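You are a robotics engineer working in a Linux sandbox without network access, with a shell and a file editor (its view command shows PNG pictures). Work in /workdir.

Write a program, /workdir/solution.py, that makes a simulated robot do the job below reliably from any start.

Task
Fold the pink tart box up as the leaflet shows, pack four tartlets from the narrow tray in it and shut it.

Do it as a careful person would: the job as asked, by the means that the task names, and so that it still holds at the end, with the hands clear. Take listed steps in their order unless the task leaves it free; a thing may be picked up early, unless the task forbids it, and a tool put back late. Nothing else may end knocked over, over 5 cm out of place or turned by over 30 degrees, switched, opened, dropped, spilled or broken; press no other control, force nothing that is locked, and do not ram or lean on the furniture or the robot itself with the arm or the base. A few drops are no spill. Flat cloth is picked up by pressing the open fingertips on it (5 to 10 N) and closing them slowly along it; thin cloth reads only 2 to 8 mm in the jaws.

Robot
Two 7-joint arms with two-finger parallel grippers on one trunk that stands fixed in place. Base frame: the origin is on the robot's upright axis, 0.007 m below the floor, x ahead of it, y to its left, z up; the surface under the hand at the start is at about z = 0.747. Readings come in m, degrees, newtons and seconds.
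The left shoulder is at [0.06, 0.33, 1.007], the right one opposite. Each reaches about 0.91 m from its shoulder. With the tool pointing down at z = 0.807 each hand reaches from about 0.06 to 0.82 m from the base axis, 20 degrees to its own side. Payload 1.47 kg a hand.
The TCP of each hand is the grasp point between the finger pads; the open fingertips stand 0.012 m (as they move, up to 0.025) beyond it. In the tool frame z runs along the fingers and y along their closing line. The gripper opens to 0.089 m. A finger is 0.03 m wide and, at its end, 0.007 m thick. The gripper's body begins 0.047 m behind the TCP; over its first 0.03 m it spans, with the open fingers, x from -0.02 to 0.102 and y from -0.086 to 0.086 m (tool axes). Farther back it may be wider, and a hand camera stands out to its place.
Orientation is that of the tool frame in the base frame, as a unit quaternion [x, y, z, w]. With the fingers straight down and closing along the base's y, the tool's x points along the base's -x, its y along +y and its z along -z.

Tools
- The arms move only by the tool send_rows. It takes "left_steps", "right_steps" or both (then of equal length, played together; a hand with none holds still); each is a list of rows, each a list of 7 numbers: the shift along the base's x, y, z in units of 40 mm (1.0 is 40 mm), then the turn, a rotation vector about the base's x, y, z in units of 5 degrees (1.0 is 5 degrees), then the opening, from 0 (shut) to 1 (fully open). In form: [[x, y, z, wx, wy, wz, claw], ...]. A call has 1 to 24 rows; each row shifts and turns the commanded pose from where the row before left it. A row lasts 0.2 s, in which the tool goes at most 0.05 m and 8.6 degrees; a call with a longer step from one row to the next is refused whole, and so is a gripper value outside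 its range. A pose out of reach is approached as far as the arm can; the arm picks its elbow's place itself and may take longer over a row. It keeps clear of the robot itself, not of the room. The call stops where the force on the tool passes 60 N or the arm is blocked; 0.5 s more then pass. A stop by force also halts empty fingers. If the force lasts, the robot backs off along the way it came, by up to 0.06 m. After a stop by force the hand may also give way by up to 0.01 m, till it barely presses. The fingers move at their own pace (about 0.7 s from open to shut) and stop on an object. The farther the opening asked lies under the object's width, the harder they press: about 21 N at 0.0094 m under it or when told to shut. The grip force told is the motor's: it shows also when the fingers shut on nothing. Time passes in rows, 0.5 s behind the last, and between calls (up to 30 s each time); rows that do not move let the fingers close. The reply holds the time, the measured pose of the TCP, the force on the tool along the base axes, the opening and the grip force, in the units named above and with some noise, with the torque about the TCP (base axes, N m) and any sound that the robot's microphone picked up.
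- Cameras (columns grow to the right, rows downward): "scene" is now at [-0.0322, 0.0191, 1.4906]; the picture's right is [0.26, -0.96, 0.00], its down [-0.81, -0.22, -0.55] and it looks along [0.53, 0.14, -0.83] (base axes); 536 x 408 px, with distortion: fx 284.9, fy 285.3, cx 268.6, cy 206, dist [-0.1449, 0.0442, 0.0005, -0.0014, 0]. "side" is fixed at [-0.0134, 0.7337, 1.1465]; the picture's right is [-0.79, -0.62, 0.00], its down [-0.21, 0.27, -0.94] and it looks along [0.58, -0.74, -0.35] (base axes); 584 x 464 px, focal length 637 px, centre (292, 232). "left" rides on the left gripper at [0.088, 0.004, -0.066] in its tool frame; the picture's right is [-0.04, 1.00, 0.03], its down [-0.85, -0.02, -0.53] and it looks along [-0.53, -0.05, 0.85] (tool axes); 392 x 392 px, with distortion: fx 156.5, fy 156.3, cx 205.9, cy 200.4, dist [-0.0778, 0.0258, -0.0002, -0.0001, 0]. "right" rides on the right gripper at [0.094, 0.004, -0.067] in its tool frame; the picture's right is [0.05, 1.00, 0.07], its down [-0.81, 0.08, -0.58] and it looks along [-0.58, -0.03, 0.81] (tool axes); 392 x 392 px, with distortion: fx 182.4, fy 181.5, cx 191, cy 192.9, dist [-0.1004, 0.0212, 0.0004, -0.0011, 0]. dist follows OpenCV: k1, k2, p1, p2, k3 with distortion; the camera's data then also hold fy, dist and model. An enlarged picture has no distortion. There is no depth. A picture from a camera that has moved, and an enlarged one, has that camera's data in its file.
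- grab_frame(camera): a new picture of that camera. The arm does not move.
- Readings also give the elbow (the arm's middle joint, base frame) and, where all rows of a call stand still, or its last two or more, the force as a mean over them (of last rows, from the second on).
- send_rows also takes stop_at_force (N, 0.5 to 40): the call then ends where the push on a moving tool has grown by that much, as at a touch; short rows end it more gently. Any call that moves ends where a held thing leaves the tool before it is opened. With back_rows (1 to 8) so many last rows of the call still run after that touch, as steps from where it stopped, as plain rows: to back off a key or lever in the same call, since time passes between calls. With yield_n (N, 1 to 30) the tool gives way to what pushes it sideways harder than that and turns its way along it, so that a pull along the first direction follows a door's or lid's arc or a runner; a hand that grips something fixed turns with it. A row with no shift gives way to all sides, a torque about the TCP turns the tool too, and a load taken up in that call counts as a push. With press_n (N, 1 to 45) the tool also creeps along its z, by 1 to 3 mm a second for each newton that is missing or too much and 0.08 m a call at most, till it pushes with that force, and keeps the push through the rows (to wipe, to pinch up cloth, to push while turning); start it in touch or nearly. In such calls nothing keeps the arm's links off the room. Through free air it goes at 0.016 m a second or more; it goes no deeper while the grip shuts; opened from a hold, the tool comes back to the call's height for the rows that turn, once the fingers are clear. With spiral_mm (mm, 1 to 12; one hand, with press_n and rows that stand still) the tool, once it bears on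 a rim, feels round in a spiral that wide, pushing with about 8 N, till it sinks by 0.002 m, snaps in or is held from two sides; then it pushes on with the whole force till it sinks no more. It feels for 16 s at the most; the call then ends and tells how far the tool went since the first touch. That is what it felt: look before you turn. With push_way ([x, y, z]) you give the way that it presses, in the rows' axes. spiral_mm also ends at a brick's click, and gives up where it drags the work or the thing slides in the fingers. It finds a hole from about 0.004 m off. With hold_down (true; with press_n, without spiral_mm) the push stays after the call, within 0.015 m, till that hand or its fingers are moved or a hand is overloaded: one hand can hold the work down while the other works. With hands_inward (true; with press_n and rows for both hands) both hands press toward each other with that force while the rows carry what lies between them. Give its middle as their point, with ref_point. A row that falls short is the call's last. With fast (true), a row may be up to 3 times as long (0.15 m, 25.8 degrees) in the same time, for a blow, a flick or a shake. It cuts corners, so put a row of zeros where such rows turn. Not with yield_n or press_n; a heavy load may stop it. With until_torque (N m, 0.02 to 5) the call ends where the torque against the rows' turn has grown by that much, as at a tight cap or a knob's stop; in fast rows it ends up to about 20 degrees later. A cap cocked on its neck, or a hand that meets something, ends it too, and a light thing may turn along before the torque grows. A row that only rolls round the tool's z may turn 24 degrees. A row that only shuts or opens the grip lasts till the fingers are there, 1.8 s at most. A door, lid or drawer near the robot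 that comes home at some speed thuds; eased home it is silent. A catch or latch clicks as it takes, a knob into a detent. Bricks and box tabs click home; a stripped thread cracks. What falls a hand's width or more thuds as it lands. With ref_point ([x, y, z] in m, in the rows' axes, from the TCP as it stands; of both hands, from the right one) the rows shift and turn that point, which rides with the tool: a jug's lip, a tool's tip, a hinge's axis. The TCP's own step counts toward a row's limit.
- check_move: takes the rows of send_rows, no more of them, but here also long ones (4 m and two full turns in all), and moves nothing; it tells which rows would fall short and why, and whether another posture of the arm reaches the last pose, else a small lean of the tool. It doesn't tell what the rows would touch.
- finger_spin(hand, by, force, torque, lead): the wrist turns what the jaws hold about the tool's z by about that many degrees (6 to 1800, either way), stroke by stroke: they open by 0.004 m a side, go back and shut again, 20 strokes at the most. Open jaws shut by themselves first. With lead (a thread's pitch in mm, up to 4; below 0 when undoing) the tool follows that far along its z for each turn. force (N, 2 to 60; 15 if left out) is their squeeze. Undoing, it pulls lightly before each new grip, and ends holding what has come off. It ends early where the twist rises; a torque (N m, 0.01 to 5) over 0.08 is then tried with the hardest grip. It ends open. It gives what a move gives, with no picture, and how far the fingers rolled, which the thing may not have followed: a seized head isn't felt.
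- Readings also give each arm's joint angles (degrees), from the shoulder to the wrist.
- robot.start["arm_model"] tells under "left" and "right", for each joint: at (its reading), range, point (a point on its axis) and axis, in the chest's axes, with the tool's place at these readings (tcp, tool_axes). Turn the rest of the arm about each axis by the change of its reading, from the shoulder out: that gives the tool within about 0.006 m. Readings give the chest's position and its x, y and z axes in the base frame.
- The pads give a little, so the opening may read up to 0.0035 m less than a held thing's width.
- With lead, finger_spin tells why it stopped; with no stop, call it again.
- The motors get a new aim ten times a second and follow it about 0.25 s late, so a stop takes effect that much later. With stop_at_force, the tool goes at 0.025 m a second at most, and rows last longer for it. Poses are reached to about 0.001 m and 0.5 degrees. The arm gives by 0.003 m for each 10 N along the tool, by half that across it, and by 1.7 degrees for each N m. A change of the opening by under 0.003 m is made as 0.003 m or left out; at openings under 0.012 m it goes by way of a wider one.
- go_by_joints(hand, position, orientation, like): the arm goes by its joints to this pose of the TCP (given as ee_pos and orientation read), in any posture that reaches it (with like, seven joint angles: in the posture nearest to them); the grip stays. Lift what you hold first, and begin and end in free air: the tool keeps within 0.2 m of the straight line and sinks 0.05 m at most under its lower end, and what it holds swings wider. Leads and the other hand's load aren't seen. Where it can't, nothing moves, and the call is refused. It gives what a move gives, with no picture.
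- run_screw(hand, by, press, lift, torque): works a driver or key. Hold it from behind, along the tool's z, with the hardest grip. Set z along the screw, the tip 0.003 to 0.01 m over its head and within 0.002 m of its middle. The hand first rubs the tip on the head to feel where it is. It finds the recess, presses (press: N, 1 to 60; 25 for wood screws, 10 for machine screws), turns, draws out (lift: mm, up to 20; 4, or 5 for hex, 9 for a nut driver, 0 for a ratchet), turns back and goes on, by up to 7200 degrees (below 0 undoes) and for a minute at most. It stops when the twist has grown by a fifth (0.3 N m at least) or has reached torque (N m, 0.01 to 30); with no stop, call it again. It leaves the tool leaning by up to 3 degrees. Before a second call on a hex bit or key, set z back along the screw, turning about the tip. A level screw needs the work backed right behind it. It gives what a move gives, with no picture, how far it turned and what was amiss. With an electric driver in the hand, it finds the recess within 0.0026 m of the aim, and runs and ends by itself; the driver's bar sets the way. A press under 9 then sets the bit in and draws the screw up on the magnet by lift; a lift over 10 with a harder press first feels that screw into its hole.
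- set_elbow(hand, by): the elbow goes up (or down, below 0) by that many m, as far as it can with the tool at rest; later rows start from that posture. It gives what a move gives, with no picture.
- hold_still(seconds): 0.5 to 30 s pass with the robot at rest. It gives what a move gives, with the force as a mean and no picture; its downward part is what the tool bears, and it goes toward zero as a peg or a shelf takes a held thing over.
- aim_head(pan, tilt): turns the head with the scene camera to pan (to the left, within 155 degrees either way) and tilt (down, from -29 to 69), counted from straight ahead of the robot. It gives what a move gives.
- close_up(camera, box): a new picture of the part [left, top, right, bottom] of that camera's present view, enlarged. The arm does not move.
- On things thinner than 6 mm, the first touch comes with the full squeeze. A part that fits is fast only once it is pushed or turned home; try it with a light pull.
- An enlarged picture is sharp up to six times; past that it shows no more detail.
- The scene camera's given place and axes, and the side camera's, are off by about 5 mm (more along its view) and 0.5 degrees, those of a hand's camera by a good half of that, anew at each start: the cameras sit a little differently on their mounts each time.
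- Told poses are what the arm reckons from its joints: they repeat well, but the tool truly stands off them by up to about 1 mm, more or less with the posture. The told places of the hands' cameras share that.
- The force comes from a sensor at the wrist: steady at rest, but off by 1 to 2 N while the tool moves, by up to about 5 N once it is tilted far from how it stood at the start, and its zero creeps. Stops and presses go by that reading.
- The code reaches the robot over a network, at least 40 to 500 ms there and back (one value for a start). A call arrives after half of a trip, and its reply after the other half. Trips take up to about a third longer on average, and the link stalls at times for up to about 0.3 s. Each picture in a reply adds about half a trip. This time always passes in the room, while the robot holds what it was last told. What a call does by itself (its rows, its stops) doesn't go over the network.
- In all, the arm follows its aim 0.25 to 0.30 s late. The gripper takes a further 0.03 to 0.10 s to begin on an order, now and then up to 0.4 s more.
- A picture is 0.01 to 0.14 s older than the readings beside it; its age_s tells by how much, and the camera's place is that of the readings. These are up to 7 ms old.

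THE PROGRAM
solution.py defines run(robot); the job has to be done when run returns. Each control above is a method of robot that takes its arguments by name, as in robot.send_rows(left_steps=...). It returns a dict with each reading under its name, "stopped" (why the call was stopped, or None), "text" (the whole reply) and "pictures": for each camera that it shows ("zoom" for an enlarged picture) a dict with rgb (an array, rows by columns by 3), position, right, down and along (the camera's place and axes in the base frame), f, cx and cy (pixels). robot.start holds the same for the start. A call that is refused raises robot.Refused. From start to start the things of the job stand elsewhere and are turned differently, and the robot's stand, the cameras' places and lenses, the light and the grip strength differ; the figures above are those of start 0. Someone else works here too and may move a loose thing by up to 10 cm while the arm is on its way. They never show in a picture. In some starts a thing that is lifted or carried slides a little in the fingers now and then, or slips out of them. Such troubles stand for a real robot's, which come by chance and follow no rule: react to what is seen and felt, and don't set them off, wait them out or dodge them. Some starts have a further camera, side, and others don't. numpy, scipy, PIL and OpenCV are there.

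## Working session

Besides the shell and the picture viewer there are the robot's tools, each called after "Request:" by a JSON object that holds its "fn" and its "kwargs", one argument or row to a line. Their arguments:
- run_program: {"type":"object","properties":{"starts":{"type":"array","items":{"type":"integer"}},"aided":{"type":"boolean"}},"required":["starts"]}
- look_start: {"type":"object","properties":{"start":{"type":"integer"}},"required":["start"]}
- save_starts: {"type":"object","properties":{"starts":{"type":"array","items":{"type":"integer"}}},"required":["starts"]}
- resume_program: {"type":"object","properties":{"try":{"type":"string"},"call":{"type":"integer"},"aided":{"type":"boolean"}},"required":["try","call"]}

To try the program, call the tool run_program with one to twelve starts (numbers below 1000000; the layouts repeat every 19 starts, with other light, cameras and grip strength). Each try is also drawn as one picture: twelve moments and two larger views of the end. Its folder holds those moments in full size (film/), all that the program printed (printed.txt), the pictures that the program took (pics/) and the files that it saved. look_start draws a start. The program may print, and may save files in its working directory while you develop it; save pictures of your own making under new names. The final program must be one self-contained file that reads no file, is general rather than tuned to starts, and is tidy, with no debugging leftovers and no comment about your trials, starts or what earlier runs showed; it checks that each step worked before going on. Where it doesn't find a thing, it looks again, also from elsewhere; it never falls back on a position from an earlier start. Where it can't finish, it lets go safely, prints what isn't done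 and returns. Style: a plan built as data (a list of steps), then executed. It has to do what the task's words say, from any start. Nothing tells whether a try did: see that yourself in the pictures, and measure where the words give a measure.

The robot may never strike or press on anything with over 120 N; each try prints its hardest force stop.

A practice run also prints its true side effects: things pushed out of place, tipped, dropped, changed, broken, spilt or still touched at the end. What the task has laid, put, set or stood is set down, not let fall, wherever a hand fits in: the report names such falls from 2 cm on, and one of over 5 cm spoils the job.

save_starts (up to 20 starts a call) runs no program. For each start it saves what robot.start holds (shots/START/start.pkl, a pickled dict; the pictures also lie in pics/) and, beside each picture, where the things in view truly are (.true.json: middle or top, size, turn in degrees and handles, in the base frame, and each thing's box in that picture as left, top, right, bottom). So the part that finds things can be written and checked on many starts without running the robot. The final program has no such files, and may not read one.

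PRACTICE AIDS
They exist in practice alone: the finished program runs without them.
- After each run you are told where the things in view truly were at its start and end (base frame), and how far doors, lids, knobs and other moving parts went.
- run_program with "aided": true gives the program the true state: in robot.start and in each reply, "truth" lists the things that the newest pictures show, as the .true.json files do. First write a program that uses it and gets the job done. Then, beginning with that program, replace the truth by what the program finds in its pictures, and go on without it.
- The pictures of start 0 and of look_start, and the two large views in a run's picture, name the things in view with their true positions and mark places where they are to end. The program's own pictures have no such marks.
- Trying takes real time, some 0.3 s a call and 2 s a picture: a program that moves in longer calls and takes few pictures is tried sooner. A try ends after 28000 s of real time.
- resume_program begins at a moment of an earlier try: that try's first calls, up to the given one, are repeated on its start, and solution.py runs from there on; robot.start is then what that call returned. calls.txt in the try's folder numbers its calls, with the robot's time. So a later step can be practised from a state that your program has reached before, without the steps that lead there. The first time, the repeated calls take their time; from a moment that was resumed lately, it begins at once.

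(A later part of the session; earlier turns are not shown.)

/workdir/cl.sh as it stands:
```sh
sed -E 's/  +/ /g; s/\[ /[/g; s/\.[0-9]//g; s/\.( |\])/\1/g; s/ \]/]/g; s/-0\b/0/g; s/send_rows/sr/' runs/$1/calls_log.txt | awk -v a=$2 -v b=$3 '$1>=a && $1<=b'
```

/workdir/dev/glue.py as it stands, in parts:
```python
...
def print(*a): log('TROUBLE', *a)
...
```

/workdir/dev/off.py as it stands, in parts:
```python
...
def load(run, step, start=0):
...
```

```bash
cd /workdir; tail -95 runs/097_start201/calls.txt | awk '{printf "%s %s %s | ", $1,$2,$4}'; echo; ls runs/097_start201/pics | grep png | tail -50 | tr '\n' ' '; cat mont.py; cat build.py; cat dev/glue.py 2>/dev/null | head -120; ls dev
```

```text
571 922.5 close_up | 572 922.6 grab_frame | 573 922.8 grab_frame | 574 923.4 grab_frame | 575 925.4 send_rows | 576 925.5 grab_frame | 577 928.0 send_rows | 578 929.4 send_rows | 579 930.5 send_rows | 580 932.0 send_rows | 581 932.8 send_rows | 582 933.6 send_rows | 583 935.6 send_rows | 584 936.5 send_rows | 585 937.3 send_rows | 586 941.5 send_rows | 587 943.1 send_rows | 588 945.2 send_rows | 589 945.2 grab_frame | 590 948.1 go_by_joints | 591 948.2 close_up | 592 948.6 close_up | 593 948.8 grab_frame | 594 948.9 grab_frame | 595 952.9 go_by_joints | 596 953.9 send_rows | 597 954.0 close_up | 598 954.2 grab_frame | 599 954.3 grab_frame | 600 954.9 grab_frame | 601 956.8 send_rows | 602 956.9 grab_frame | 603 959.4 send_rows | 604 961.1 send_rows | 605 962.1 send_rows | 606 963.1 send_rows | 607 965.0 send_rows | 608 966.8 send_rows | 609 966.9 close_up | 610 967.1 grab_frame | 611 967.2 grab_frame | 612 969.6 go_by_joints | 613 969.7 close_up | 614 970.1 close_up | 615 970.2 grab_frame | 616 970.4 grab_frame | 617 975.4 go_by_joints | 618 976.4 send_rows | 619 976.5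 close_up | 620 976.6 grab_frame | 621 976.8 grab_frame | 622 977.4 grab_frame | 623 979.3 send_rows | 624 979.4 grab_frame | 625 981.9 send_rows | 626 983.5 send_rows | 627 984.5 send_rows | 628 985.7 send_rows | 629 987.9 send_rows | 630 988.0 close_up | 631 988.1 grab_frame | 632 988.2 grab_frame | 633 990.8 go_by_joints | 634 990.9 close_up | 635 991.3 close_up | 636 991.5 grab_frame | 637 991.6 grab_frame | 638 996.1 go_by_joints | 639 997.1 send_rows | 640 997.2 close_up | 641 997.3 grab_frame | 642 997.5 grab_frame | 643 998.1 grab_frame | 644 998.5 close_up | 645 998.6 grab_frame | 646 998.8 grab_frame | 647 1001.1 go_by_joints | 648 1001.2 close_up | 649 1001.6 close_up | 650 1001.7 grab_frame | 651 1001.9 grab_frame | 652 1002.4 close_up | 653 1002.5 grab_frame | 654 1002.7 grab_frame | 655 1003.1 close_up | 656 1003.6 close_up | 657 1003.7 grab_frame | 658 1003.9 grab_frame | 659 1004.4 close_up | 660 1004.5 grab_frame | 661 1004.7 grab_frame | 662 1005.1 close_up | 663 1005.6 close_up | 664 1005.8 grab_frame | 665 1005.9 grab_frame | 
646_right.png 649_zoom.png 650_left.png 651_right.png 652_left.png 654_left.png 661_zoom.png 662_left.png 663_right.png 665_zoom.png 666_zoom.png 667_left.png 668_right.png 671_zoom.png 672_left.png 673_right.png 674_left.png 676_left.png 682_zoom.png 683_left.png 684_right.png 686_zoom.png 687_zoom.png 689_left.png 690_right.png 693_zoom.png 694_left.png 695_right.png 696_left.png 697_zoom.png 698_left.png 699_right.png 701_zoom.png 702_zoom.png 703_left.png 704_right.png 705_zoom.png 706_left.png 707_right.png 708_zoom.png 709_zoom.png 710_left.png 711_right.png 712_zoom.png 713_left.png 714_right.png 715_zoom.png 716_zoom.png 717_left.png 718_right.png import sys
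from PIL import Image, ImageDraw
def mont(files,out,cols=3,h=None):
    ims=[Image.open(f).convert('RGB') for f in files]
    if h: ims=[i.resize((int(i.width*h/i.height),h),Image.LANCZOS) for i in ims]
    W=max(i.width for i in ims);H=max(i.height for i in ims)
    im=Image.new('RGB',(W*min(cols,len(ims)),H*((len(ims)+cols-1)//cols)))
    for k,i in enumerate(ims):
        ImageDraw.Draw(i).text((3,3),files[k].split('/')[-1][:-4],fill='yellow')
        im.paste(i,(W*(k%cols),H*(k//cols)))
    im.save(out); print(im.size)
if __name__=='__main__':
    mont(sys.argv[4:],sys.argv[1],int(sys.argv[2]),int(sys.argv[3]))
"""build.py first last [run[:start]] [extra files]  -> solution.py for dev"""
import sys,glob,base64,pickle,os
first,last=int(sys.argv[1]),int(sys.argv[2])
rest=sys.argv[3:]
res=None
if first>0:
    res=[]
    for e in rest.pop(0).split(','):
        if ':' in e: r,e=e.split(':')
        d=glob.glob(f'runs/{int(r):03d}_*start{e}')[0]; b=open(f'{d}/s{first-1:02d}.pkl','rb').read(); res.append(base64.b64encode(__import__('zlib').compress(b)).decode())
        print('resume',d[5:],pickle.loads(b)['n'])
src=''.join(open(f).read() for f in sorted(glob.glob('src/*.py')))
src+=open('dev/glue.py').read()
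for f in rest: src+=open(f).read()
src+=f'\nFIRST,LAST,RESUME={first},{last},{res!r}\n'+os.environ.get('X','')+'\n'
open('solution.py','w').write(src)
compile(src,'solution.py','exec')
import builtins, pickle, base64, time, traceback
from PIL import Image
np.set_printoptions(precision=1, suppress=True, linewidth=200)
def log(*a):
    with open('log.txt', 'a') as f: builtins.print(*a, file=f)
def true_name(n):
    n = n[14:].replace('right', 'near').replace('left', 'far').replace('lid wing', 'wing').replace('lid flap', 'flap')
    return n or 'base'
def true_box(things, box):
    ts = {true_name(t['name']): t for t in things if t['name'].startswith('pink tart box') and true_name(t['name']) in PANELS}
    for n, t in ts.items():
        if 'now' in t: box.angle[n] = t['now']
    if 'base' in ts:
        box.middle, box.yaw = 1000 * np.array(ts['base']['centre']), ts['base']['yaw'] % 360
        box.tilt = ts['base']['tilt']
    z = Box((0, 0, 0), 0); z.angle = box.angle
    a = np.array([place(z.frame(n), (PANELS[n].outline.max(0) + PANELS[n].outline.min(0)) / 2) for n in ts if 'wing' not in n and n not in ('lid', 'flap')])
    b = np.array([ts[n]['centre'] for n in ts if 'wing' not in n and n not in ('lid', 'flap')]) * 1000
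    if len(a) > 3:
        ca, cb = [(p - p.mean(0))[:, :2] @ [1, 1j] for p in (a, b)]
        box.yaw = np.degrees(np.angle(np.vdot(ca, cb))) % 360
        box.middle = (b - place(turn(z=box.yaw), a)).mean(0)
    return box
def short(box):
    return f"{box.middle.round(1)} {box.yaw:.1f} " + ' '.join(''.join(w[0] for w in k.split()) + f'={v:.0f}' for k, v in box.angle.items() if abs(v) > 0.5)
class Spy:
    def __init__(s, r, n): s.r = r; s.n = n; s.start = r.start; s.Refused = r.Refused; s.t = 0; s.peak = 0; s.seen = []
    def __getattr__(s, k):
        def f(**kw):
            s.n += 1
            try: r = getattr(s.r, k)(**kw)
            except s.r.Refused as e:
                log('  REFUSED', k, e); raise
            t0, s.t = s.t, r.get('t', s.t)
            if k in ('close_up', 'grab_frame'): s.seen = s.seen[-2:] + [r.get('truth', [])]
            for m in re.findall(r'[^\n]{0,50}(?:click|thud|sound|crack|snap|short|reach)[^\n]{0,60}', r.get('text', '')): log('  !', s.n, m)
            if r.get('stopped'): log('\n  STOP', r['stopped'])
            if 'left_ft_force' in r:
                with open('calls_log.txt', 'a') as fl:
                    builtins.print(s.n, k, len(kw.get('left_steps', kw.get('right_steps', []))), 'L' if 'left_steps' in kw or kw.get('hand') == 'left' else 'R', f'{s.t - t0:.1f}', *[x for h in ('left', 'right') for x in ((1000 * np.array(r[h + '_ee_pos'])).round(1), np.array(r[h + '_ft_force']), round(1000 * r[h + '_gripper_width'], 1))], '/'.join(f'{true_box(r.get("truth", []), JOB[0].box.folded({})).angle[k]:.0f}' for k in JOB[0].touched) if JOB else '', file=fl)
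            return r
        return f
def snap(job, name, cam='side', at=(0, 60, 40), rad=260):
    if cam not in START_CAM:
        Image.fromarray(job.eyes.close_up(place(job.box.frame(), [at]), rad).rgb).save(name + '.png'); return dict(truth=job.rig.robot.seen[-1])
    c = START_CAM[cam]; p = place(job.box.frame(), at) / 1000 - c['position']; z = p @ c['along']
    u, v, k = c['cx'] + c['f'] * (p @ c['right']) / z, c['cy'] + c['f'] * (p @ c['down']) / z, rad / 1000 / z * c['f']; H, W = c['shape']
    r = job.rig.robot.close_up(camera=cam, box=[int(max(0, u - k)), int(max(0, v - k * H / W)), int(min(W, u + k)), int(min(H, v + k * H / W))])
    Image.fromarray(r['pictures']['zoom']['rgb']).save(name + '.png')
    return r
TRACE, TRACING, SHOTS = [], [], []
_go, _perform = Hand.go, Hand.perform
def traced_go(self, ways):
    if not (TRACING and getattr(self, 'busy', 0)): return _go(self, ways)
    job = TRACING[0]
    for w in ways:
        _go(self, [w]); b = true_box(self.rig.reply['truth'], job.box.folded({})); fr = job.box.frame()
        log('  ', self.rig.robot.n, self.name[0], place(np.linalg.inv(fr) @ self.pose, (0, 0, tip(self.width))).round(), f'w{self.width:.0f}', (fr[:3, :3].T @ (self.force - self.tare)).round(1), short(b))
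        if SHOTS: snap(job, f'a{self.rig.robot.n:04d}', *SHOTS)
def traced_perform(self, ways):
    self.busy = len(ways) > 3
    try: return _perform(self, ways)
    finally: self.busy = 0
Hand.go, Hand.perform = traced_go, traced_perform
def hsnap(job, name, hand, at, rad):
    c = job.rig.robot.grab_frame(camera=hand)['pictures'][hand]; p = place(job.box.frame(), at) / 1000 - c['position']; z = p @ c['along']
    x, y = (p @ c['right']) / z, (p @ c['down']) / z; q = 1 + c['dist'][0] * (x * x + y * y)
    u, v, k = c['cx'] + c['f'] * x * q, c['cy'] + c['f'] * y * q, rad / 1000 / z * c['f']; H, W = c['rgb'].shape[:2]
    r = job.rig.robot.close_up(camera=hand, box=[int(max(0, u - k)), int(max(0, v - k)), int(min(W, u + k)), int(min(H, v + k))])
    Image.fromarray(r['pictures']['zoom']['rgb']).save(name + '.png')
def say(job, h, tag=''):
    b = true_box(job.rig.reply['truth'], job.box.folded({})); fr = job.box.frame()
    log(tag, job.rig.robot.n, place(np.linalg.inv(fr) @ h.pose, (0, 0, tip(h.width))).round(1), f'w{h.width:.1f} g{h.reading("finger_force"):.0f}', (fr[:3, :3].T @ (h.force - h.tare)).round(1), short(b))
def like(h, w): return w if w.pose[:3, 0] @ h.way.pose[:3, 0] > 0 else flipped([w])[0]
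STEP, TRUE = [0], [None]
def thin(v): return {k: x for k, x in v.__dict__.items() if k not in ('pink', 'yellow', 'vote', 'glare')}
def thick(d):
    v = View(dict(rgb=d['rgb'], position=(0, 0, 0), right=(1, 0, 0), down=(0, 1, 0), along=(0, 0, 1), f=1, cx=0, cy=0), 0, None); v.__dict__.update(d); return v
def record(eyes, views, guess, box, unsure, share):
    spy = eyes.rig.robot; things = sum(spy.seen, []); tb = true_box(things, box.folded({})) if things else box
    pk = lambda b: (b.middle.copy(), b.yaw, dict(b.angle))
    pickle.dump(dict(views=[thin(v) for v in views], guess=pk(guess), box=pk(box), true=pk(tb), unsure=unsure, step=STEP[0], things=things, errors=eyes.errors), open(f'look{spy.n:04d}.pkl', 'wb'))
    e = np.r_[box.middle - tb.middle, (box.yaw - tb.yaw + 180) % 360 - 180]
    off = ' '.join(''.join(w[0] for w in k.split()) + f'={v:.0f}/{tb.angle[k]:.0f}' for k, v in box.angle.items() if (abs(v - tb.angle[k]) > 7 and 'ear' not in k and k not in FRONT) or k in unsure)
    if unsure or (STEP[0] and np.abs(e).max() > 2.5) or share < 0.62: log(f'  look {spy.n} {share:.2f}', e, off)
    if CHEAT: box.angle.update({k: tb.angle[k] for k in unsure})
CHEAT = False
def loaded(h, way):
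    job = JOB[0]; b = true_box(h.rig.reply.get('truth', []), job.box.folded({})); f = h.force - h.tare
    with open('log.txt', 'a') as fl: fl.write(f"({np.hypot(*f[:2]):.1f},{f[2]:.1f})" + '/'.join(f'{b.angle[k]:.1f}' for k in job.touched) + ' ')
JOB = []
def named(o): return o.stroke.shape.__name__ + '(' + ','.join(f'{a:.0f}' for a in o.stroke.arguments if np.isscalar(a) and not isinstance(a, str)) + ')' + 'f' * o.stroke.flip
def paired(pairs):
    P = [(w.cost + p.cost + crowding(elbow_room(w, p)), h, w, p) for h, ws, p in pairs for w in ws[:8]]
    if P: c, h, w, p = min(P, key=lambda q: q[0]); log(f'\npairs {c:.1f}', h.name, named(w), named(p), p.joints.round(), w.joints.round(), 'gap', elbow_room(w, p).round())
def print(*a): log('TROUBLE', *a)
def state(job):
    rig = job.rig
    return dict(box=(job.box.middle, job.box.yaw, job.box.angle), job={k: v for k, v in job.__dict__.items() if k not in ('rig', 'eyes', 'box', 'hold', 'way_out')},
                held=rig.holder and (rig.holder.name, job.hold and (job.hold.shape.__name__, *job.hold[2:]), [tuple(w[:3]) for w in job.way_out]), eyes={k: v for k, v in job.eyes.__dict__.items() if k not in ('rig', 'wide')}, wide=thin(job.eyes.wide),
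                rig={k: rig.__dict__[k] for k in ('table', 'things', 'card', 'wall')}, ways=[tuple(h.way[:2]) for h in (rig.left, rig.right)], model=MODEL, cam=START_CAM, reply={k: v for k, v in rig.reply.items() if k not in ('pictures', 'truth')}, n=rig.robot.n)
def run(robot):
    global MODEL, START_CAM
    st = RESUME and min((pickle.loads(__import__('zlib').decompress(base64.b64decode(r))) for r in RESUME), key=lambda s: sum(np.abs(np.array(s['reply'][k]) - robot.start[k]).sum() for k in ('left_ee_pos', 'right_ee_pos')))
    MODEL = st['model'] if st else robot.start['arm_model']; robot.start['arm_model'] = MODEL
    START_CAM = st['cam'] if st else {k: {**{a: b for a, b in c.items() if a != 'rgb'}, 'shape': c['rgb'].shape[:2]} for k, c in robot.start['pictures'].items()}
    spy = Spy(robot, st['n'] if st else 0)
    if st:
        spy.start = spy.hold_still(seconds=0.5); spy.start['arm_model'] = MODEL
    job = Job(spy); rig = job.rig; JOB.append(job)
    if st:
        job.box = Box(*st['box'][:2]); job.box.angle = st['box'][2]; job.__dict__.update(st['job']); job.eyes.__dict__.update(st['eyes']); rig.__dict__.update(st['rig']); job.eyes.wide = thick(st['wide'])
        if 'tray' not in st['job']: job.tray = job.tartlets = job.tartlets[:4]
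        rig.left.way, rig.right.way = [Way(*w) for w in st['ways']]
        if st['held']: H = st['held']; rig.holder, job.hold, job.way_out = getattr(rig, H[0]), H[1] and H[1][0] in globals() and Stroke(job, globals()[H[1][0]], *H[1][1:]), [Way(*w) for w in H[2]]
    t0 = time.time()
    try:
        for i, step in list(enumerate(PLAN))[FIRST:LAST + 1]:
            TRACING[:] = [job] if i in TRACE else []
            STEP[0] = i; name = step.name; ok = do_step(job, step); TRACING.clear()
clean_v1.py
e1.py
e2.py
e3.py
e4.py
glue.py
k1.py
k2.py
l1.py
l2.py
lay.py
lib0.py
m1.py
off.py
ortho.npy
p1.py
rescan.py
sp.py
t.py
tr.py
truth_eyes.py
v1.py
v2.py
v3.py
vl.py
x.py
x_close.py
```

```bash
cd /workdir && P=runs/097_start201/pics; python3 mont.py v/m.png 4 380 $P/649_zoom.png $P/652_left.png $P/654_left.png $P/662_left.png $P/674_left.png $P/676_left.png $P/683_left.png $P/696_left.png
```

```text
(1996, 760)
```

View /workdir/v/m.png

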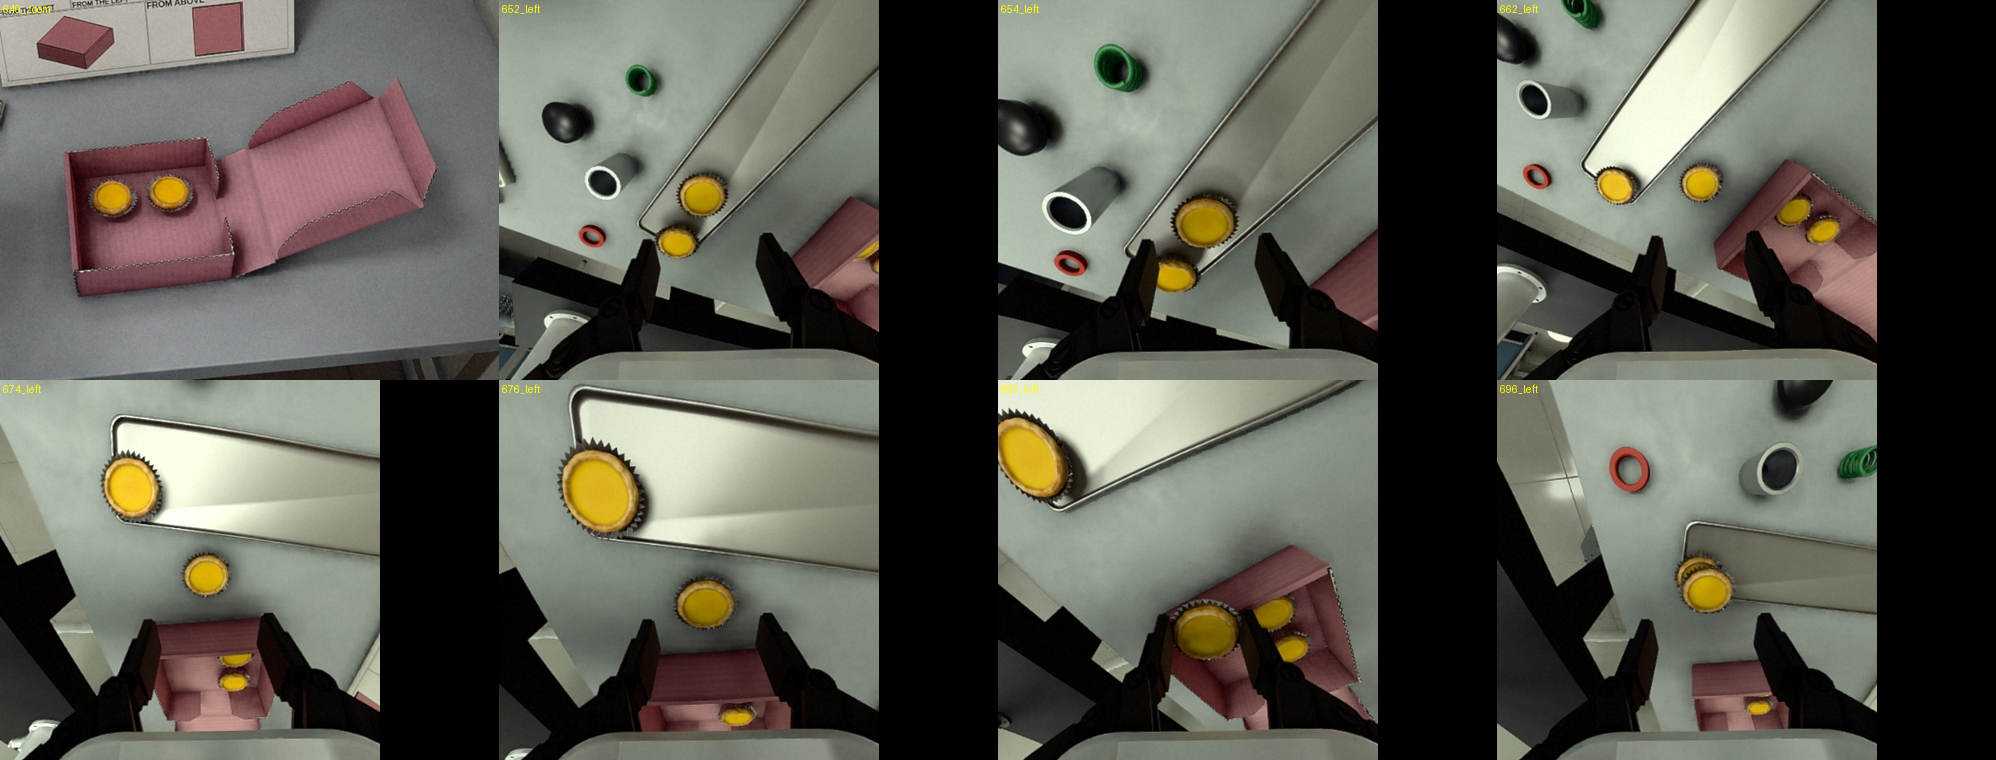

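```bash
cd /workdir && P=runs/097_start204/pics; ls $P | grep zoom.png | tr '\n' ' '; python3 mont.py v/m.png 6 230 $(ls $P/*zoom.png | tail -48 | head -36)
```

```text
006_zoom.png 014_zoom.png 039_zoom.png 045_zoom.png 052_zoom.png 059_zoom.png 062_zoom.png 063_zoom.png 068_zoom.png 080_zoom.png 101_zoom.png 106_zoom.png 117_zoom.png 127_zoom.png 134_zoom.png 141_zoom.png 152_zoom.png 175_zoom.png 180_zoom.png 190_zoom.png 200_zoom.png 212_zoom.png 218_zoom.png 223_zoom.png 230_zoom.png 239_zoom.png 247_zoom.png 254_zoom.png 258_zoom.png 264_zoom.png 270_zoom.png 286_zoom.png 294_zoom.png 300_zoom.png 305_zoom.png 313_zoom.png 328_zoom.png 336_zoom.png 344_zoom.png 356_zoom.png 364_zoom.png 370_zoom.png 376_zoom.png 388_zoom.png 404_zoom.png 409_zoom.png 420_zoom.png 431_zoom.png 438_zoom.png 444_zoom.png 454_zoom.png 468_zoom.png 473_zoom.png 482_zoom.png 491_zoom.png 501_zoom.png 518_zoom.png 523_zoom.png 532_zoom.png 541_zoom.png 551_zoom.png 562_zoom.png 572_zoom.png 575_zoom.png 580_zoom.png 586_zoom.png 590_zoom.png 591_zoom.png 596_zoom.png 599_zoom.png 603_zoom.png 604_zoom.png 608_zoom.png 620_zoom.png 625_zoom.png 626_zoom.png 631_zoom.png 649_zoom.png 654_zoom.png 655_zoom.png 661_zoom.png 673_zoom.png 678_zoom.png 679_zoom.png 684_zoom.png 697_zoom.png 702_zoom.png 703_zoom.png 709_zoom.png (1812, 1380)
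```

View /workdir/v/m.png

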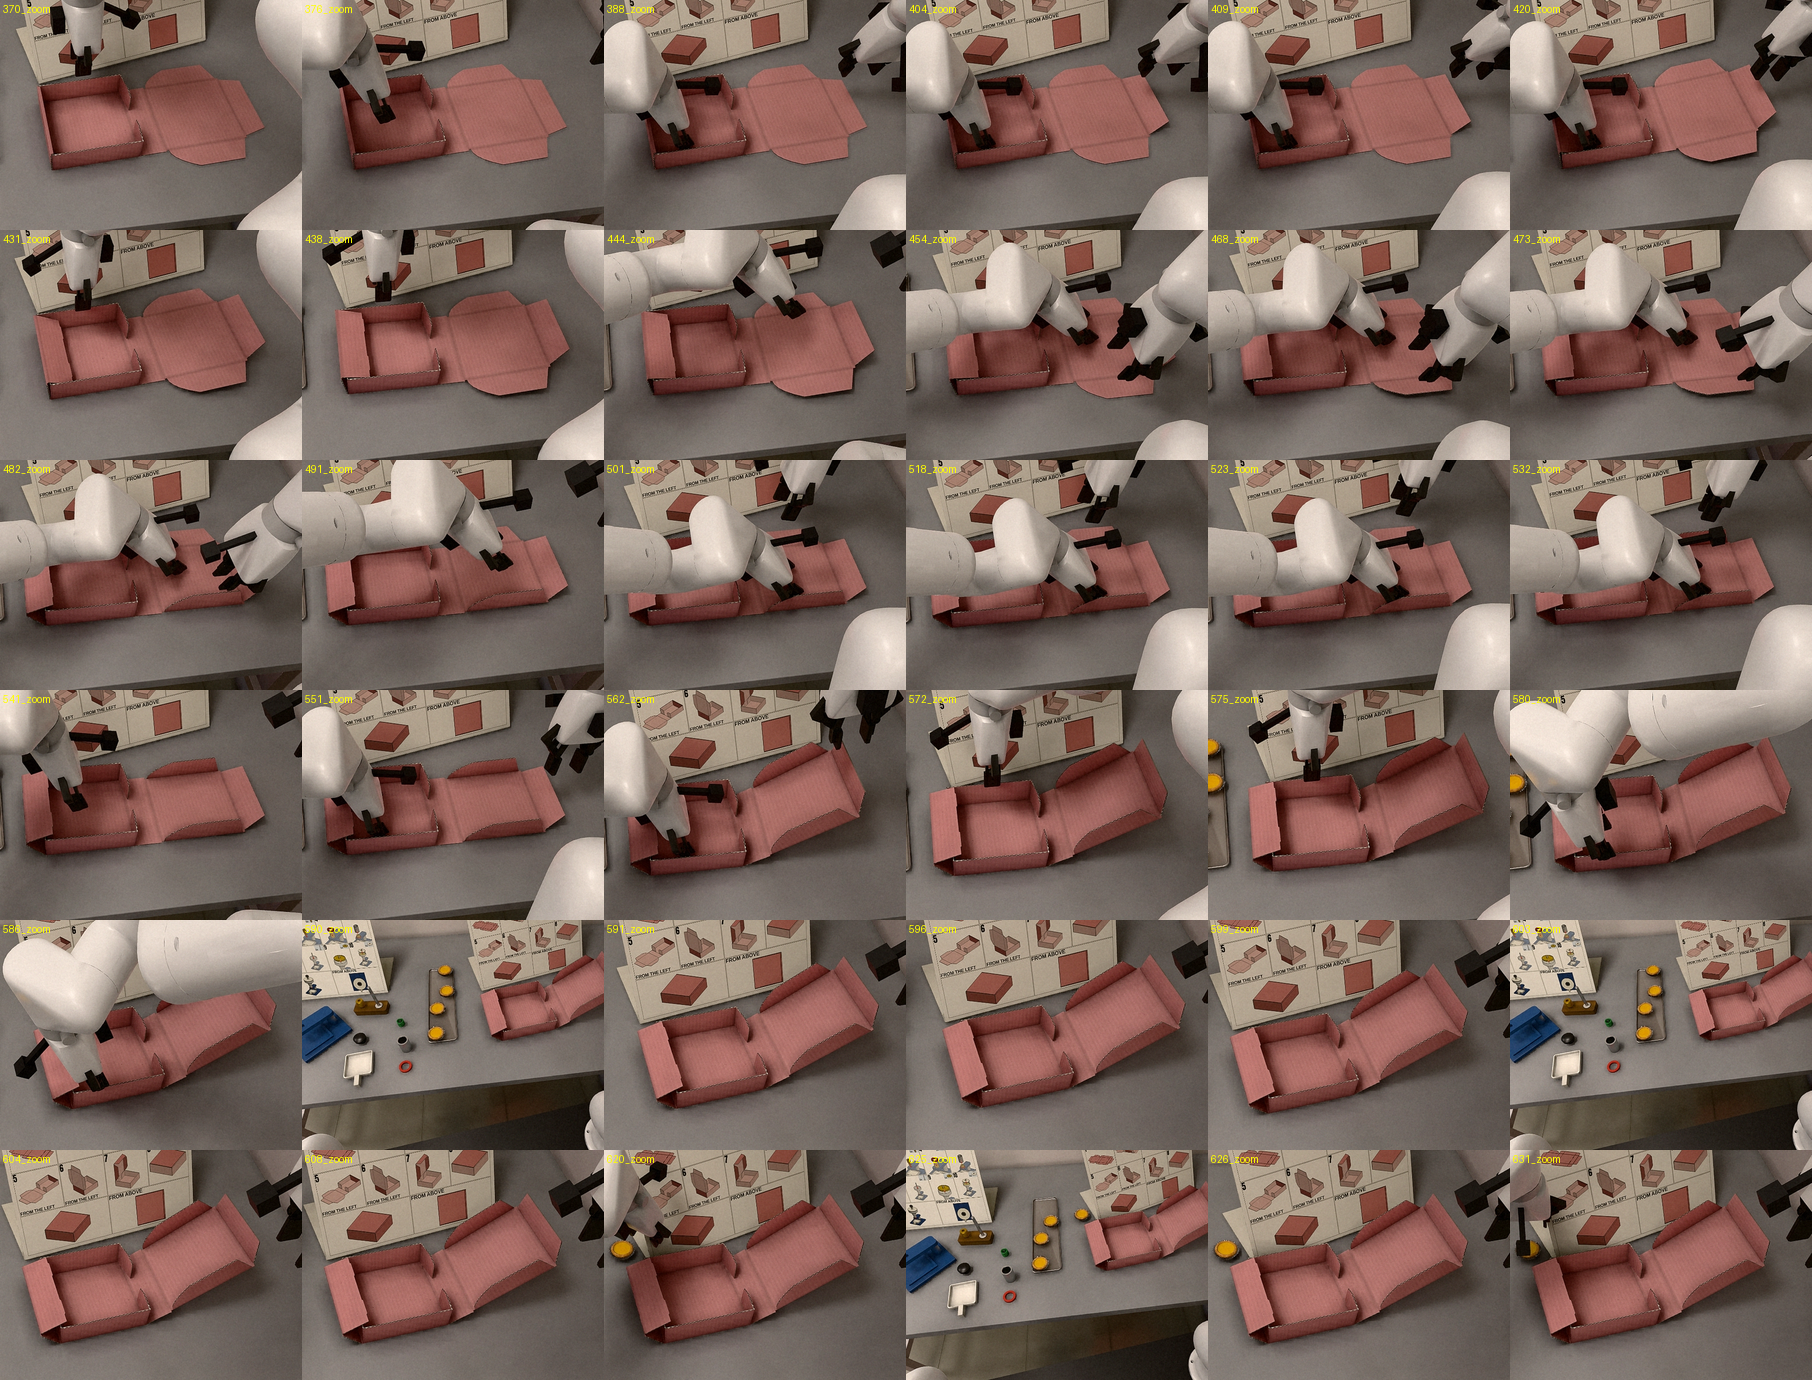

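```bash
cd /workdir && P=runs/097_start204/pics; ls $P | grep png | awk -F_ '$1>=364 && $1<=435' | tr '\n' ' '; python3 mont.py v/m.png 5 330 $P/376_zoom.png $P/388_zoom.png $P/404_zoom.png $P/420_zoom.png $P/431_zoom.png $P/377_left.png $P/389_left.png $P/405_left.png $P/421_left.png $P/432_left.png $P/378_right.png $P/390_right.png $P/406_right.png $P/422_right.png $P/433_right.png
```

```text
364_zoom.png 365_left.png 366_right.png 370_zoom.png 371_left.png 372_right.png 376_zoom.png 377_left.png 378_right.png 388_zoom.png 389_left.png 390_right.png 404_zoom.png 405_left.png 406_right.png 409_zoom.png 410_left.png 411_right.png 420_zoom.png 421_left.png 422_right.png 431_zoom.png 432_left.png 433_right.png (2165, 990)
```

View /workdir/v/m.png

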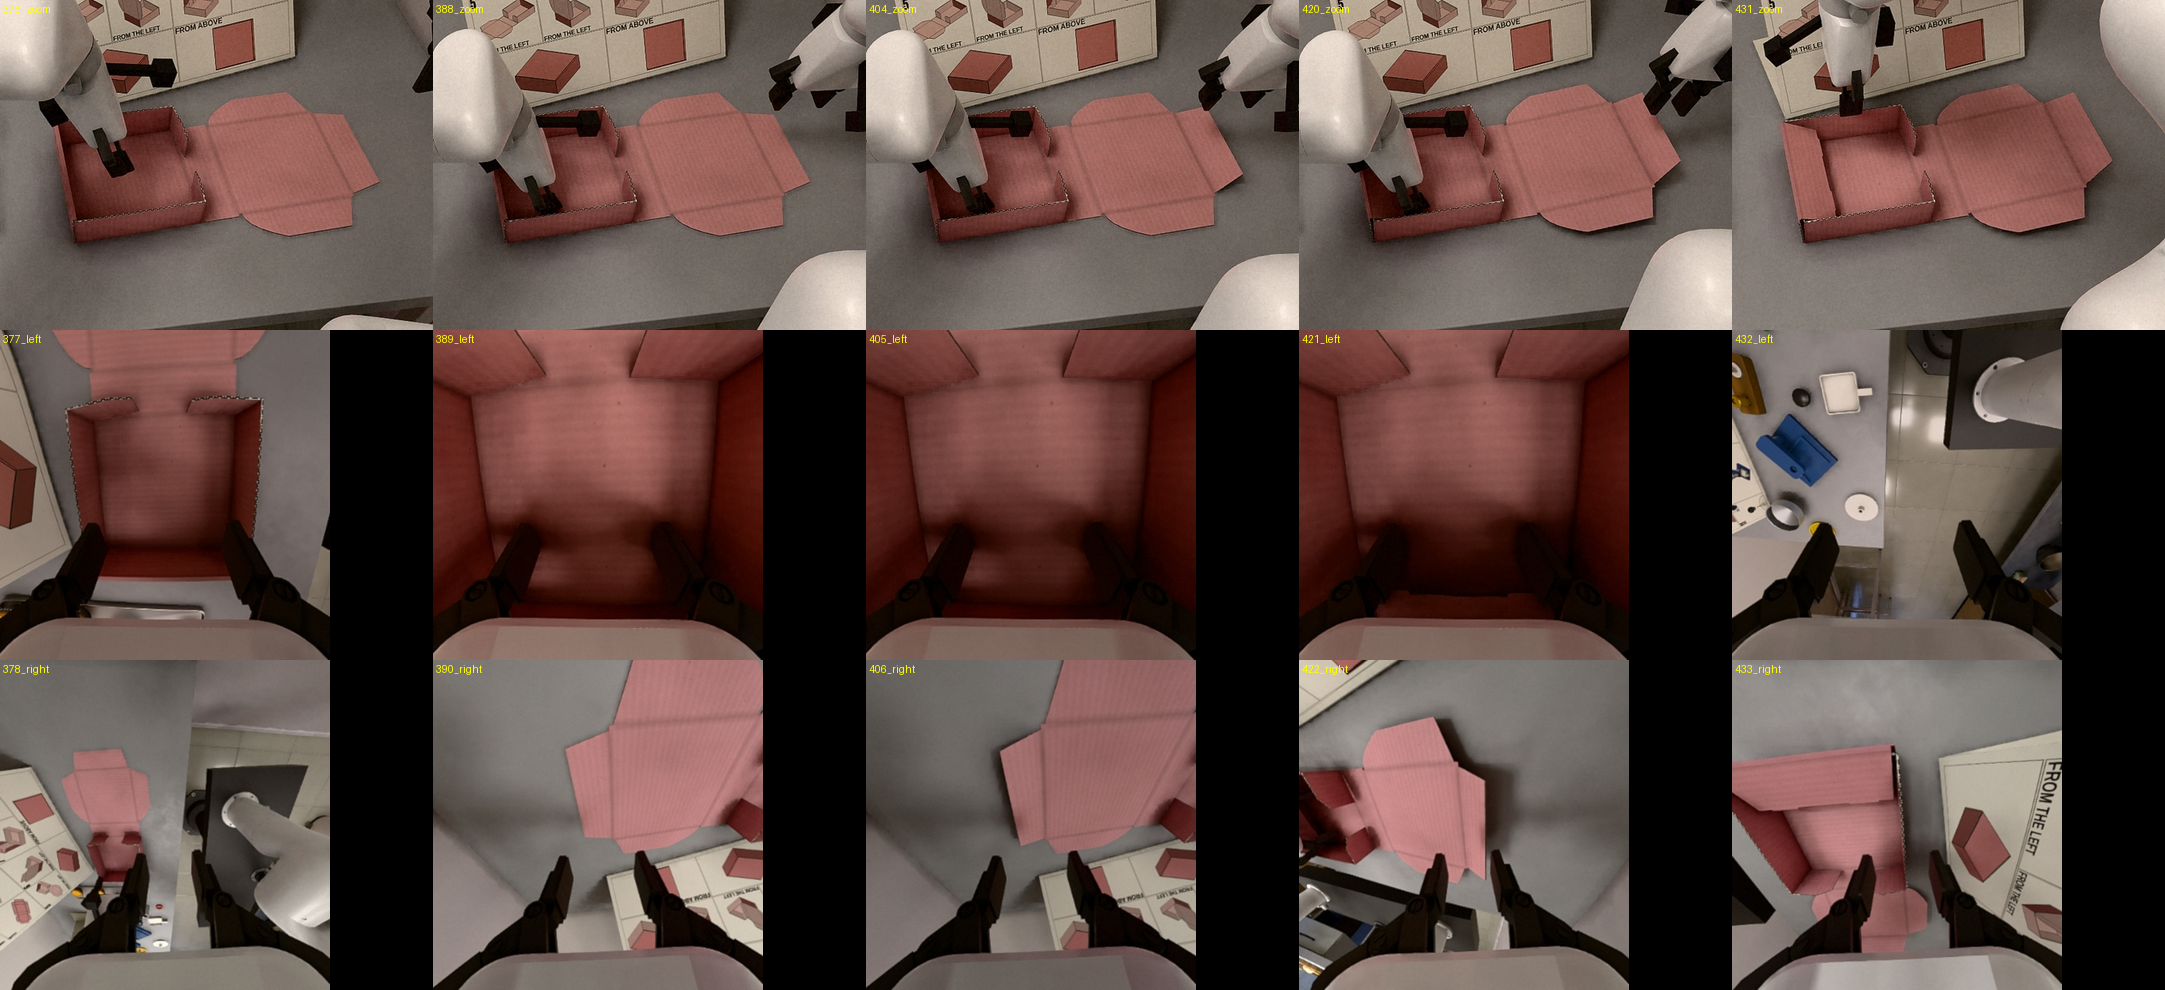

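```bash
cd /workdir && P=runs/097_start206/pics; tail -135 runs/097_start206/calls.txt | awk '{printf "%s %s %s | ", $1,$2,substr($4,1,4)}'; echo; python3 mont.py v/m.png 7 280 $(ls $P/*left.png | tail -25)
```

```text
470 852.2 clos | 471 852.6 grab | 472 853.0 grab | 473 857.1 go_b | 474 858.5 send | 475 859.5 send | 476 860.5 send | 477 862.8 go_b | 478 863.0 clos | 479 863.6 clos | 480 864.1 grab | 481 864.4 grab | 482 869.0 go_b | 483 870.1 send | 484 870.4 clos | 485 870.8 grab | 486 871.1 grab | 487 871.9 grab | 488 874.1 send | 489 874.4 grab | 490 877.1 send | 491 878.9 send | 492 880.0 send | 493 881.2 send | 494 882.4 send | 495 883.6 send | 496 885.8 send | 497 886.8 send | 498 887.8 send | 499 890.0 send | 500 891.0 send | 501 892.0 send | 502 893.4 send | 503 898.1 send | 504 899.9 send | 505 902.7 send | 506 902.9 grab | 507 906.1 go_b | 508 906.3 clos | 509 906.9 clos | 510 907.3 grab | 511 907.7 grab | 512 911.9 go_b | 513 913.1 send | 514 913.4 clos | 515 913.9 grab | 516 914.2 grab | 517 915.1 grab | 518 917.2 send | 519 917.5 grab | 520 920.2 send | 521 921.8 send | 522 923.1 send | 523 924.3 send | 524 925.5 send | 525 926.7 send | 526 928.1 send | 527 933.0 send | 528 934.8 send | 529 937.5 send | 530 937.7 grab | 531 940.8 go_b | 532 941.0 clos | 533 941.6 clos | 534 942.0 grab | 535 942.3 grab | 536 947.5 go_b | 537 948.7 send | 538 948.9 clos | 539 949.3 grab | 540 949.7 grab | 541 950.5 grab | 542 952.7 send | 543 953.0 grab | 544 955.8 send | 545 957.4 send | 546 958.7 send | 547 959.9 send | 548 961.1 send | 549 962.9 send | 550 963.9 send | 551 964.9 send | 552 966.3 send | 553 971.1 send | 554 972.9 send | 555 975.5 send | 556 975.7 grab | 557 979.4 go_b | 558 979.7 clos | 559 980.3 clos | 560 980.7 grab | 561 981.1 grab | 562 987.8 go_b |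 563 989.0 send | 564 989.3 clos | 565 989.6 grab | 566 990.0 grab | 567 990.8 grab | 568 992.9 send | 569 993.2 grab | 570 996.0 send | 571 997.5 send | 572 998.8 send | 573 1000.0 send | 574 1001.1 send | 575 1002.5 send | 576 1007.3 send | 577 1009.2 send | 578 1011.7 send | 579 1012.0 grab | 580 1014.9 go_b | 581 1016.3 send | 582 1016.5 clos | 583 1016.9 grab | 584 1017.2 grab | 585 1020.3 send | 586 1023.0 go_b | 587 1024.6 send | 588 1024.9 clos | 589 1025.3 grab | 590 1025.7 grab | 591 1031.8 send | 592 1037.1 send | 593 1041.5 send | 594 1043.1 send | 595 1045.6 send | 596 1047.7 send | 597 1052.4 hold | 598 1058.0 send | 599 1059.8 send | 600 1060.1 clos | 601 1060.5 grab | 602 1060.9 grab | 603 1064.2 go_b | 604 1066.9 go_b | 
(1960, 1120)
```

View /workdir/v/m.png

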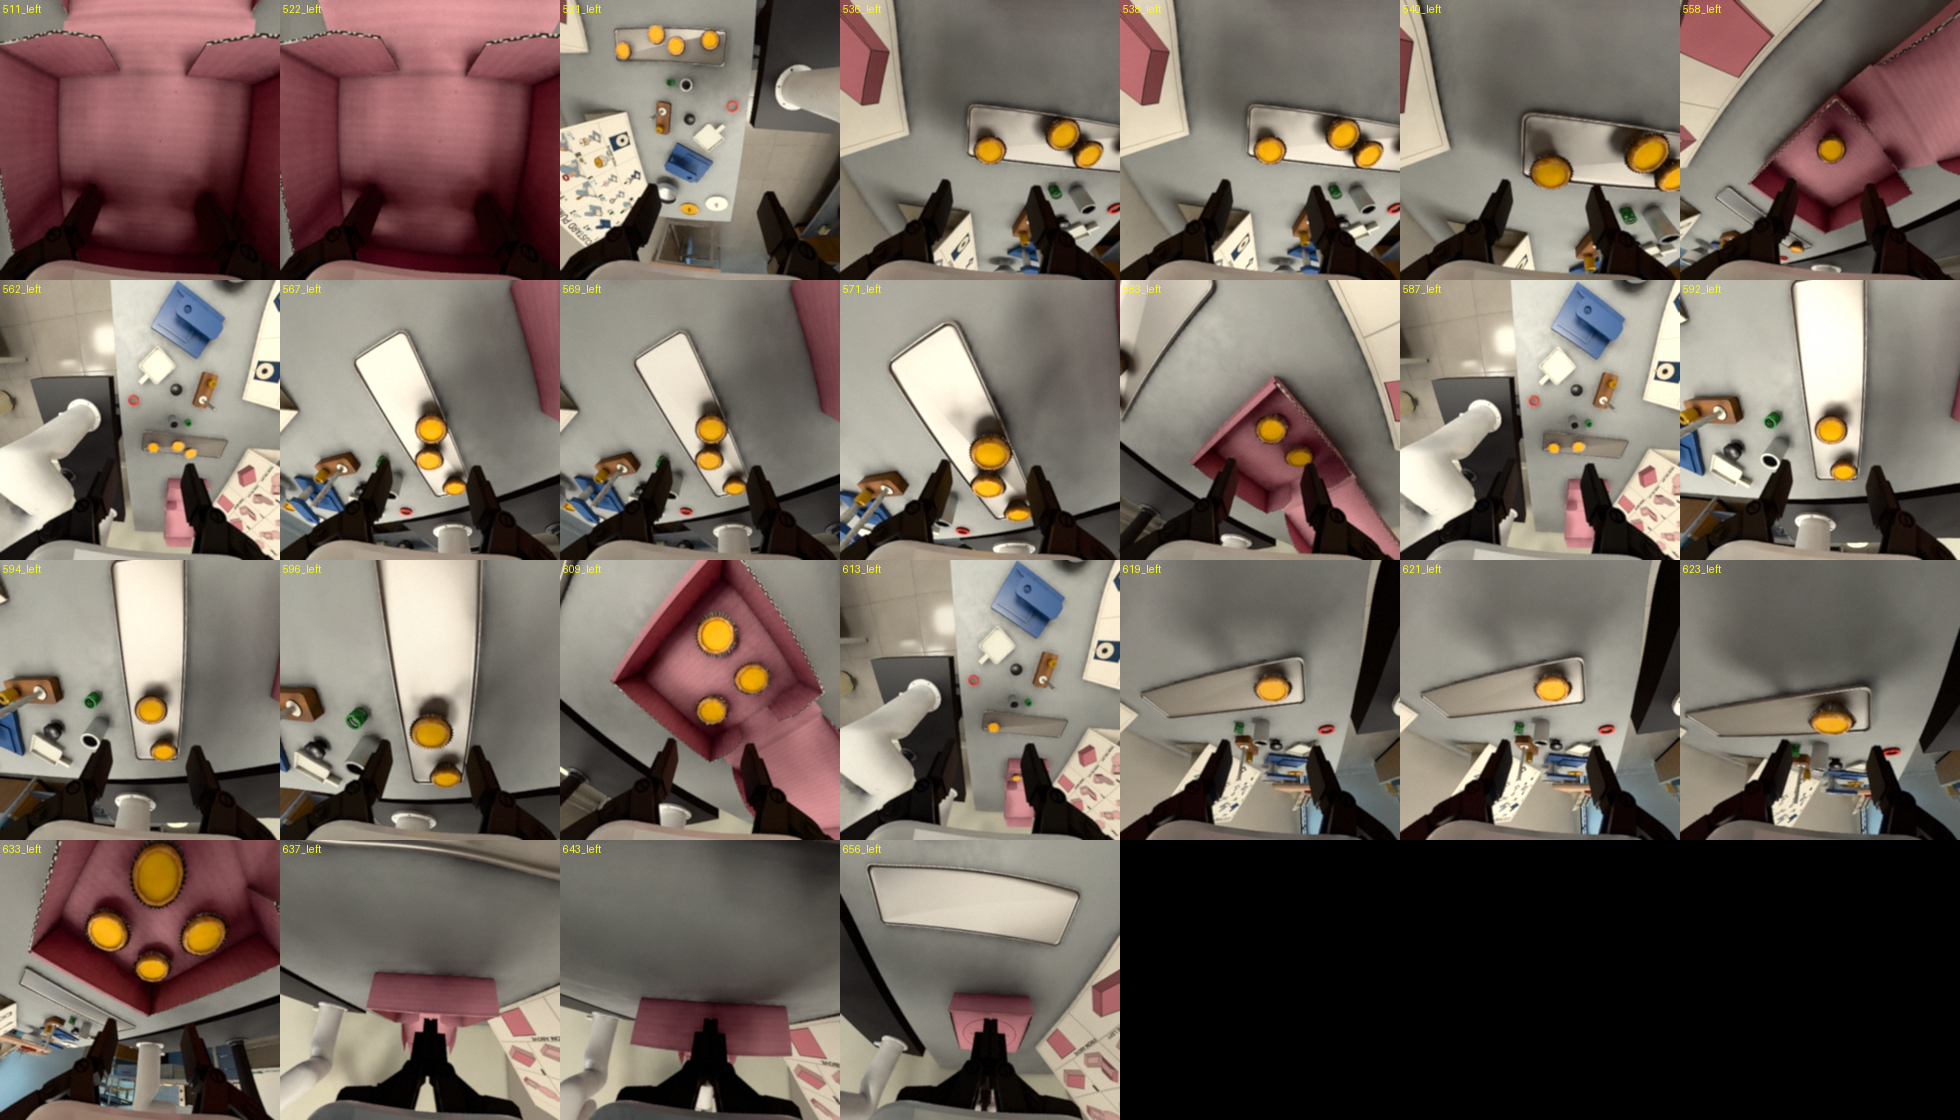

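```bash
cd /workdir && tail -15 dev/glue.py; python3 - <<'E'
import json,glob
import numpy as np
S=[]
for f in sorted(glob.glob('shots/*/pics/*scene.true.json')):
    d=json.load(open(f)); d=d if isinstance(d,list) else d.get('things',d)
    ts=[t for t in d if t['name']=='tartlet']
    if ts: S.append([t['size'] for t in ts][0]); last=ts
print(last[:2]); S=np.array(S); print(S.min(0),S.max(0))
E
bash cl.sh 096_start50 560 577
```

```text
        if 'tray' not in st['job']: job.tray = job.tartlets = job.tartlets[:4]
        rig.left.way, rig.right.way = [Way(*w) for w in st['ways']]
        if st['held']: H = st['held']; rig.holder, job.hold, job.way_out = getattr(rig, H[0]), H[1] and H[1][0] in globals() and Stroke(job, globals()[H[1][0]], *H[1][1:]), [Way(*w) for w in H[2]]
    t0 = time.time()
    try:
        for i, step in list(enumerate(PLAN))[FIRST:LAST + 1]:
            TRACING[:] = [job] if i in TRACE else []
            STEP[0] = i; name = step.name; ok = do_step(job, step); TRACING.clear()
            snap(job, f'a{i:02d}')
            log(f'== {i} {name} {ok} t={spy.t:.0f} real={time.time() - t0:.0f} call={spy.n}', short(job.box))
            pickle.dump(state(job), open(f's{i:02d}.pkl', 'wb'))
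            if not ok: break
        if 'extra' in globals(): extra(job)
    except Exception as e:
        log("" if isinstance(e, Trouble) else traceback.format_exc()[-700:]); snap(job, 'a99')
[{'name': 'tartlet', 'centre': [0.627, 0.046, 0.757], 'size': [0.05, 0.052, 0.022], 'yaw': -89.0, 'tilt': 0, 'foot_top_z': [0.746, 0.768], 'box': [208, 168, 222, 181]}, {'name': 'tartlet', 'centre': [0.546, 0.079, 0.757], 'size': [0.05, 0.052, 0.022], 'yaw': 10.0, 'tilt': 0, 'foot_top_z': [0.746, 0.768], 'box': [199, 188, 216, 200]}]
[0.046 0.048 0.021] [0.054 0.055 0.024]
562 sr 5 L 4 [618 154 808] [0 0 0] 70 [299 -420 1068] [0 0 0] 39 
564 sr 8 L 3 [616 154 773] [0 0 0] 70 [300 -420 1068] [0 0 0] 39 
565 sr 3 L 1 [616 154 773] [0 0 0] 56 [300 -420 1068] [0 0 0] 39 
566 sr 2 L 1 [616 154 773] [0 0 0] 53 [300 -420 1068] [0 0 0] 39 
567 sr 2 L 1 [616 154 773] [0 0 0] 50 [300 -420 1068] [0 0 0] 39 
568 sr 2 L 1 [616 154 773] [0 0 0] 49 [300 -420 1068] [0 0 0] 39 
569 sr 1 R 1 [616 154 773] [0 0 0] 48 [300 -420 1068] [0 0 0] 39 
570 sr 1 L 1 [616 154 773] [0 0 0] 48 [300 -420 1068] [0 0 0] 39 
571 sr 1 R 1 [616 154 773] [0 0 0] 48 [300 -420 1068] [0 0 0] 39 
572 sr 1 L 1 [616 154 773] [0 0 0] 48 [300 -420 1068] [0 0 0] 39 
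573 sr 19 L 4 [542 -91 781] [0 0 0] 48 [300 -420 1068] [0 0 0] 39 
574 sr 5 L 1 [542 -90 771] [0 0 1] 48 [300 -420 1068] [0 0 0] 39 
575 sr 7 L 2 [543 -90 858] [0 0 0] 59 [300 -420 1068] [0 0 0] 39 
```

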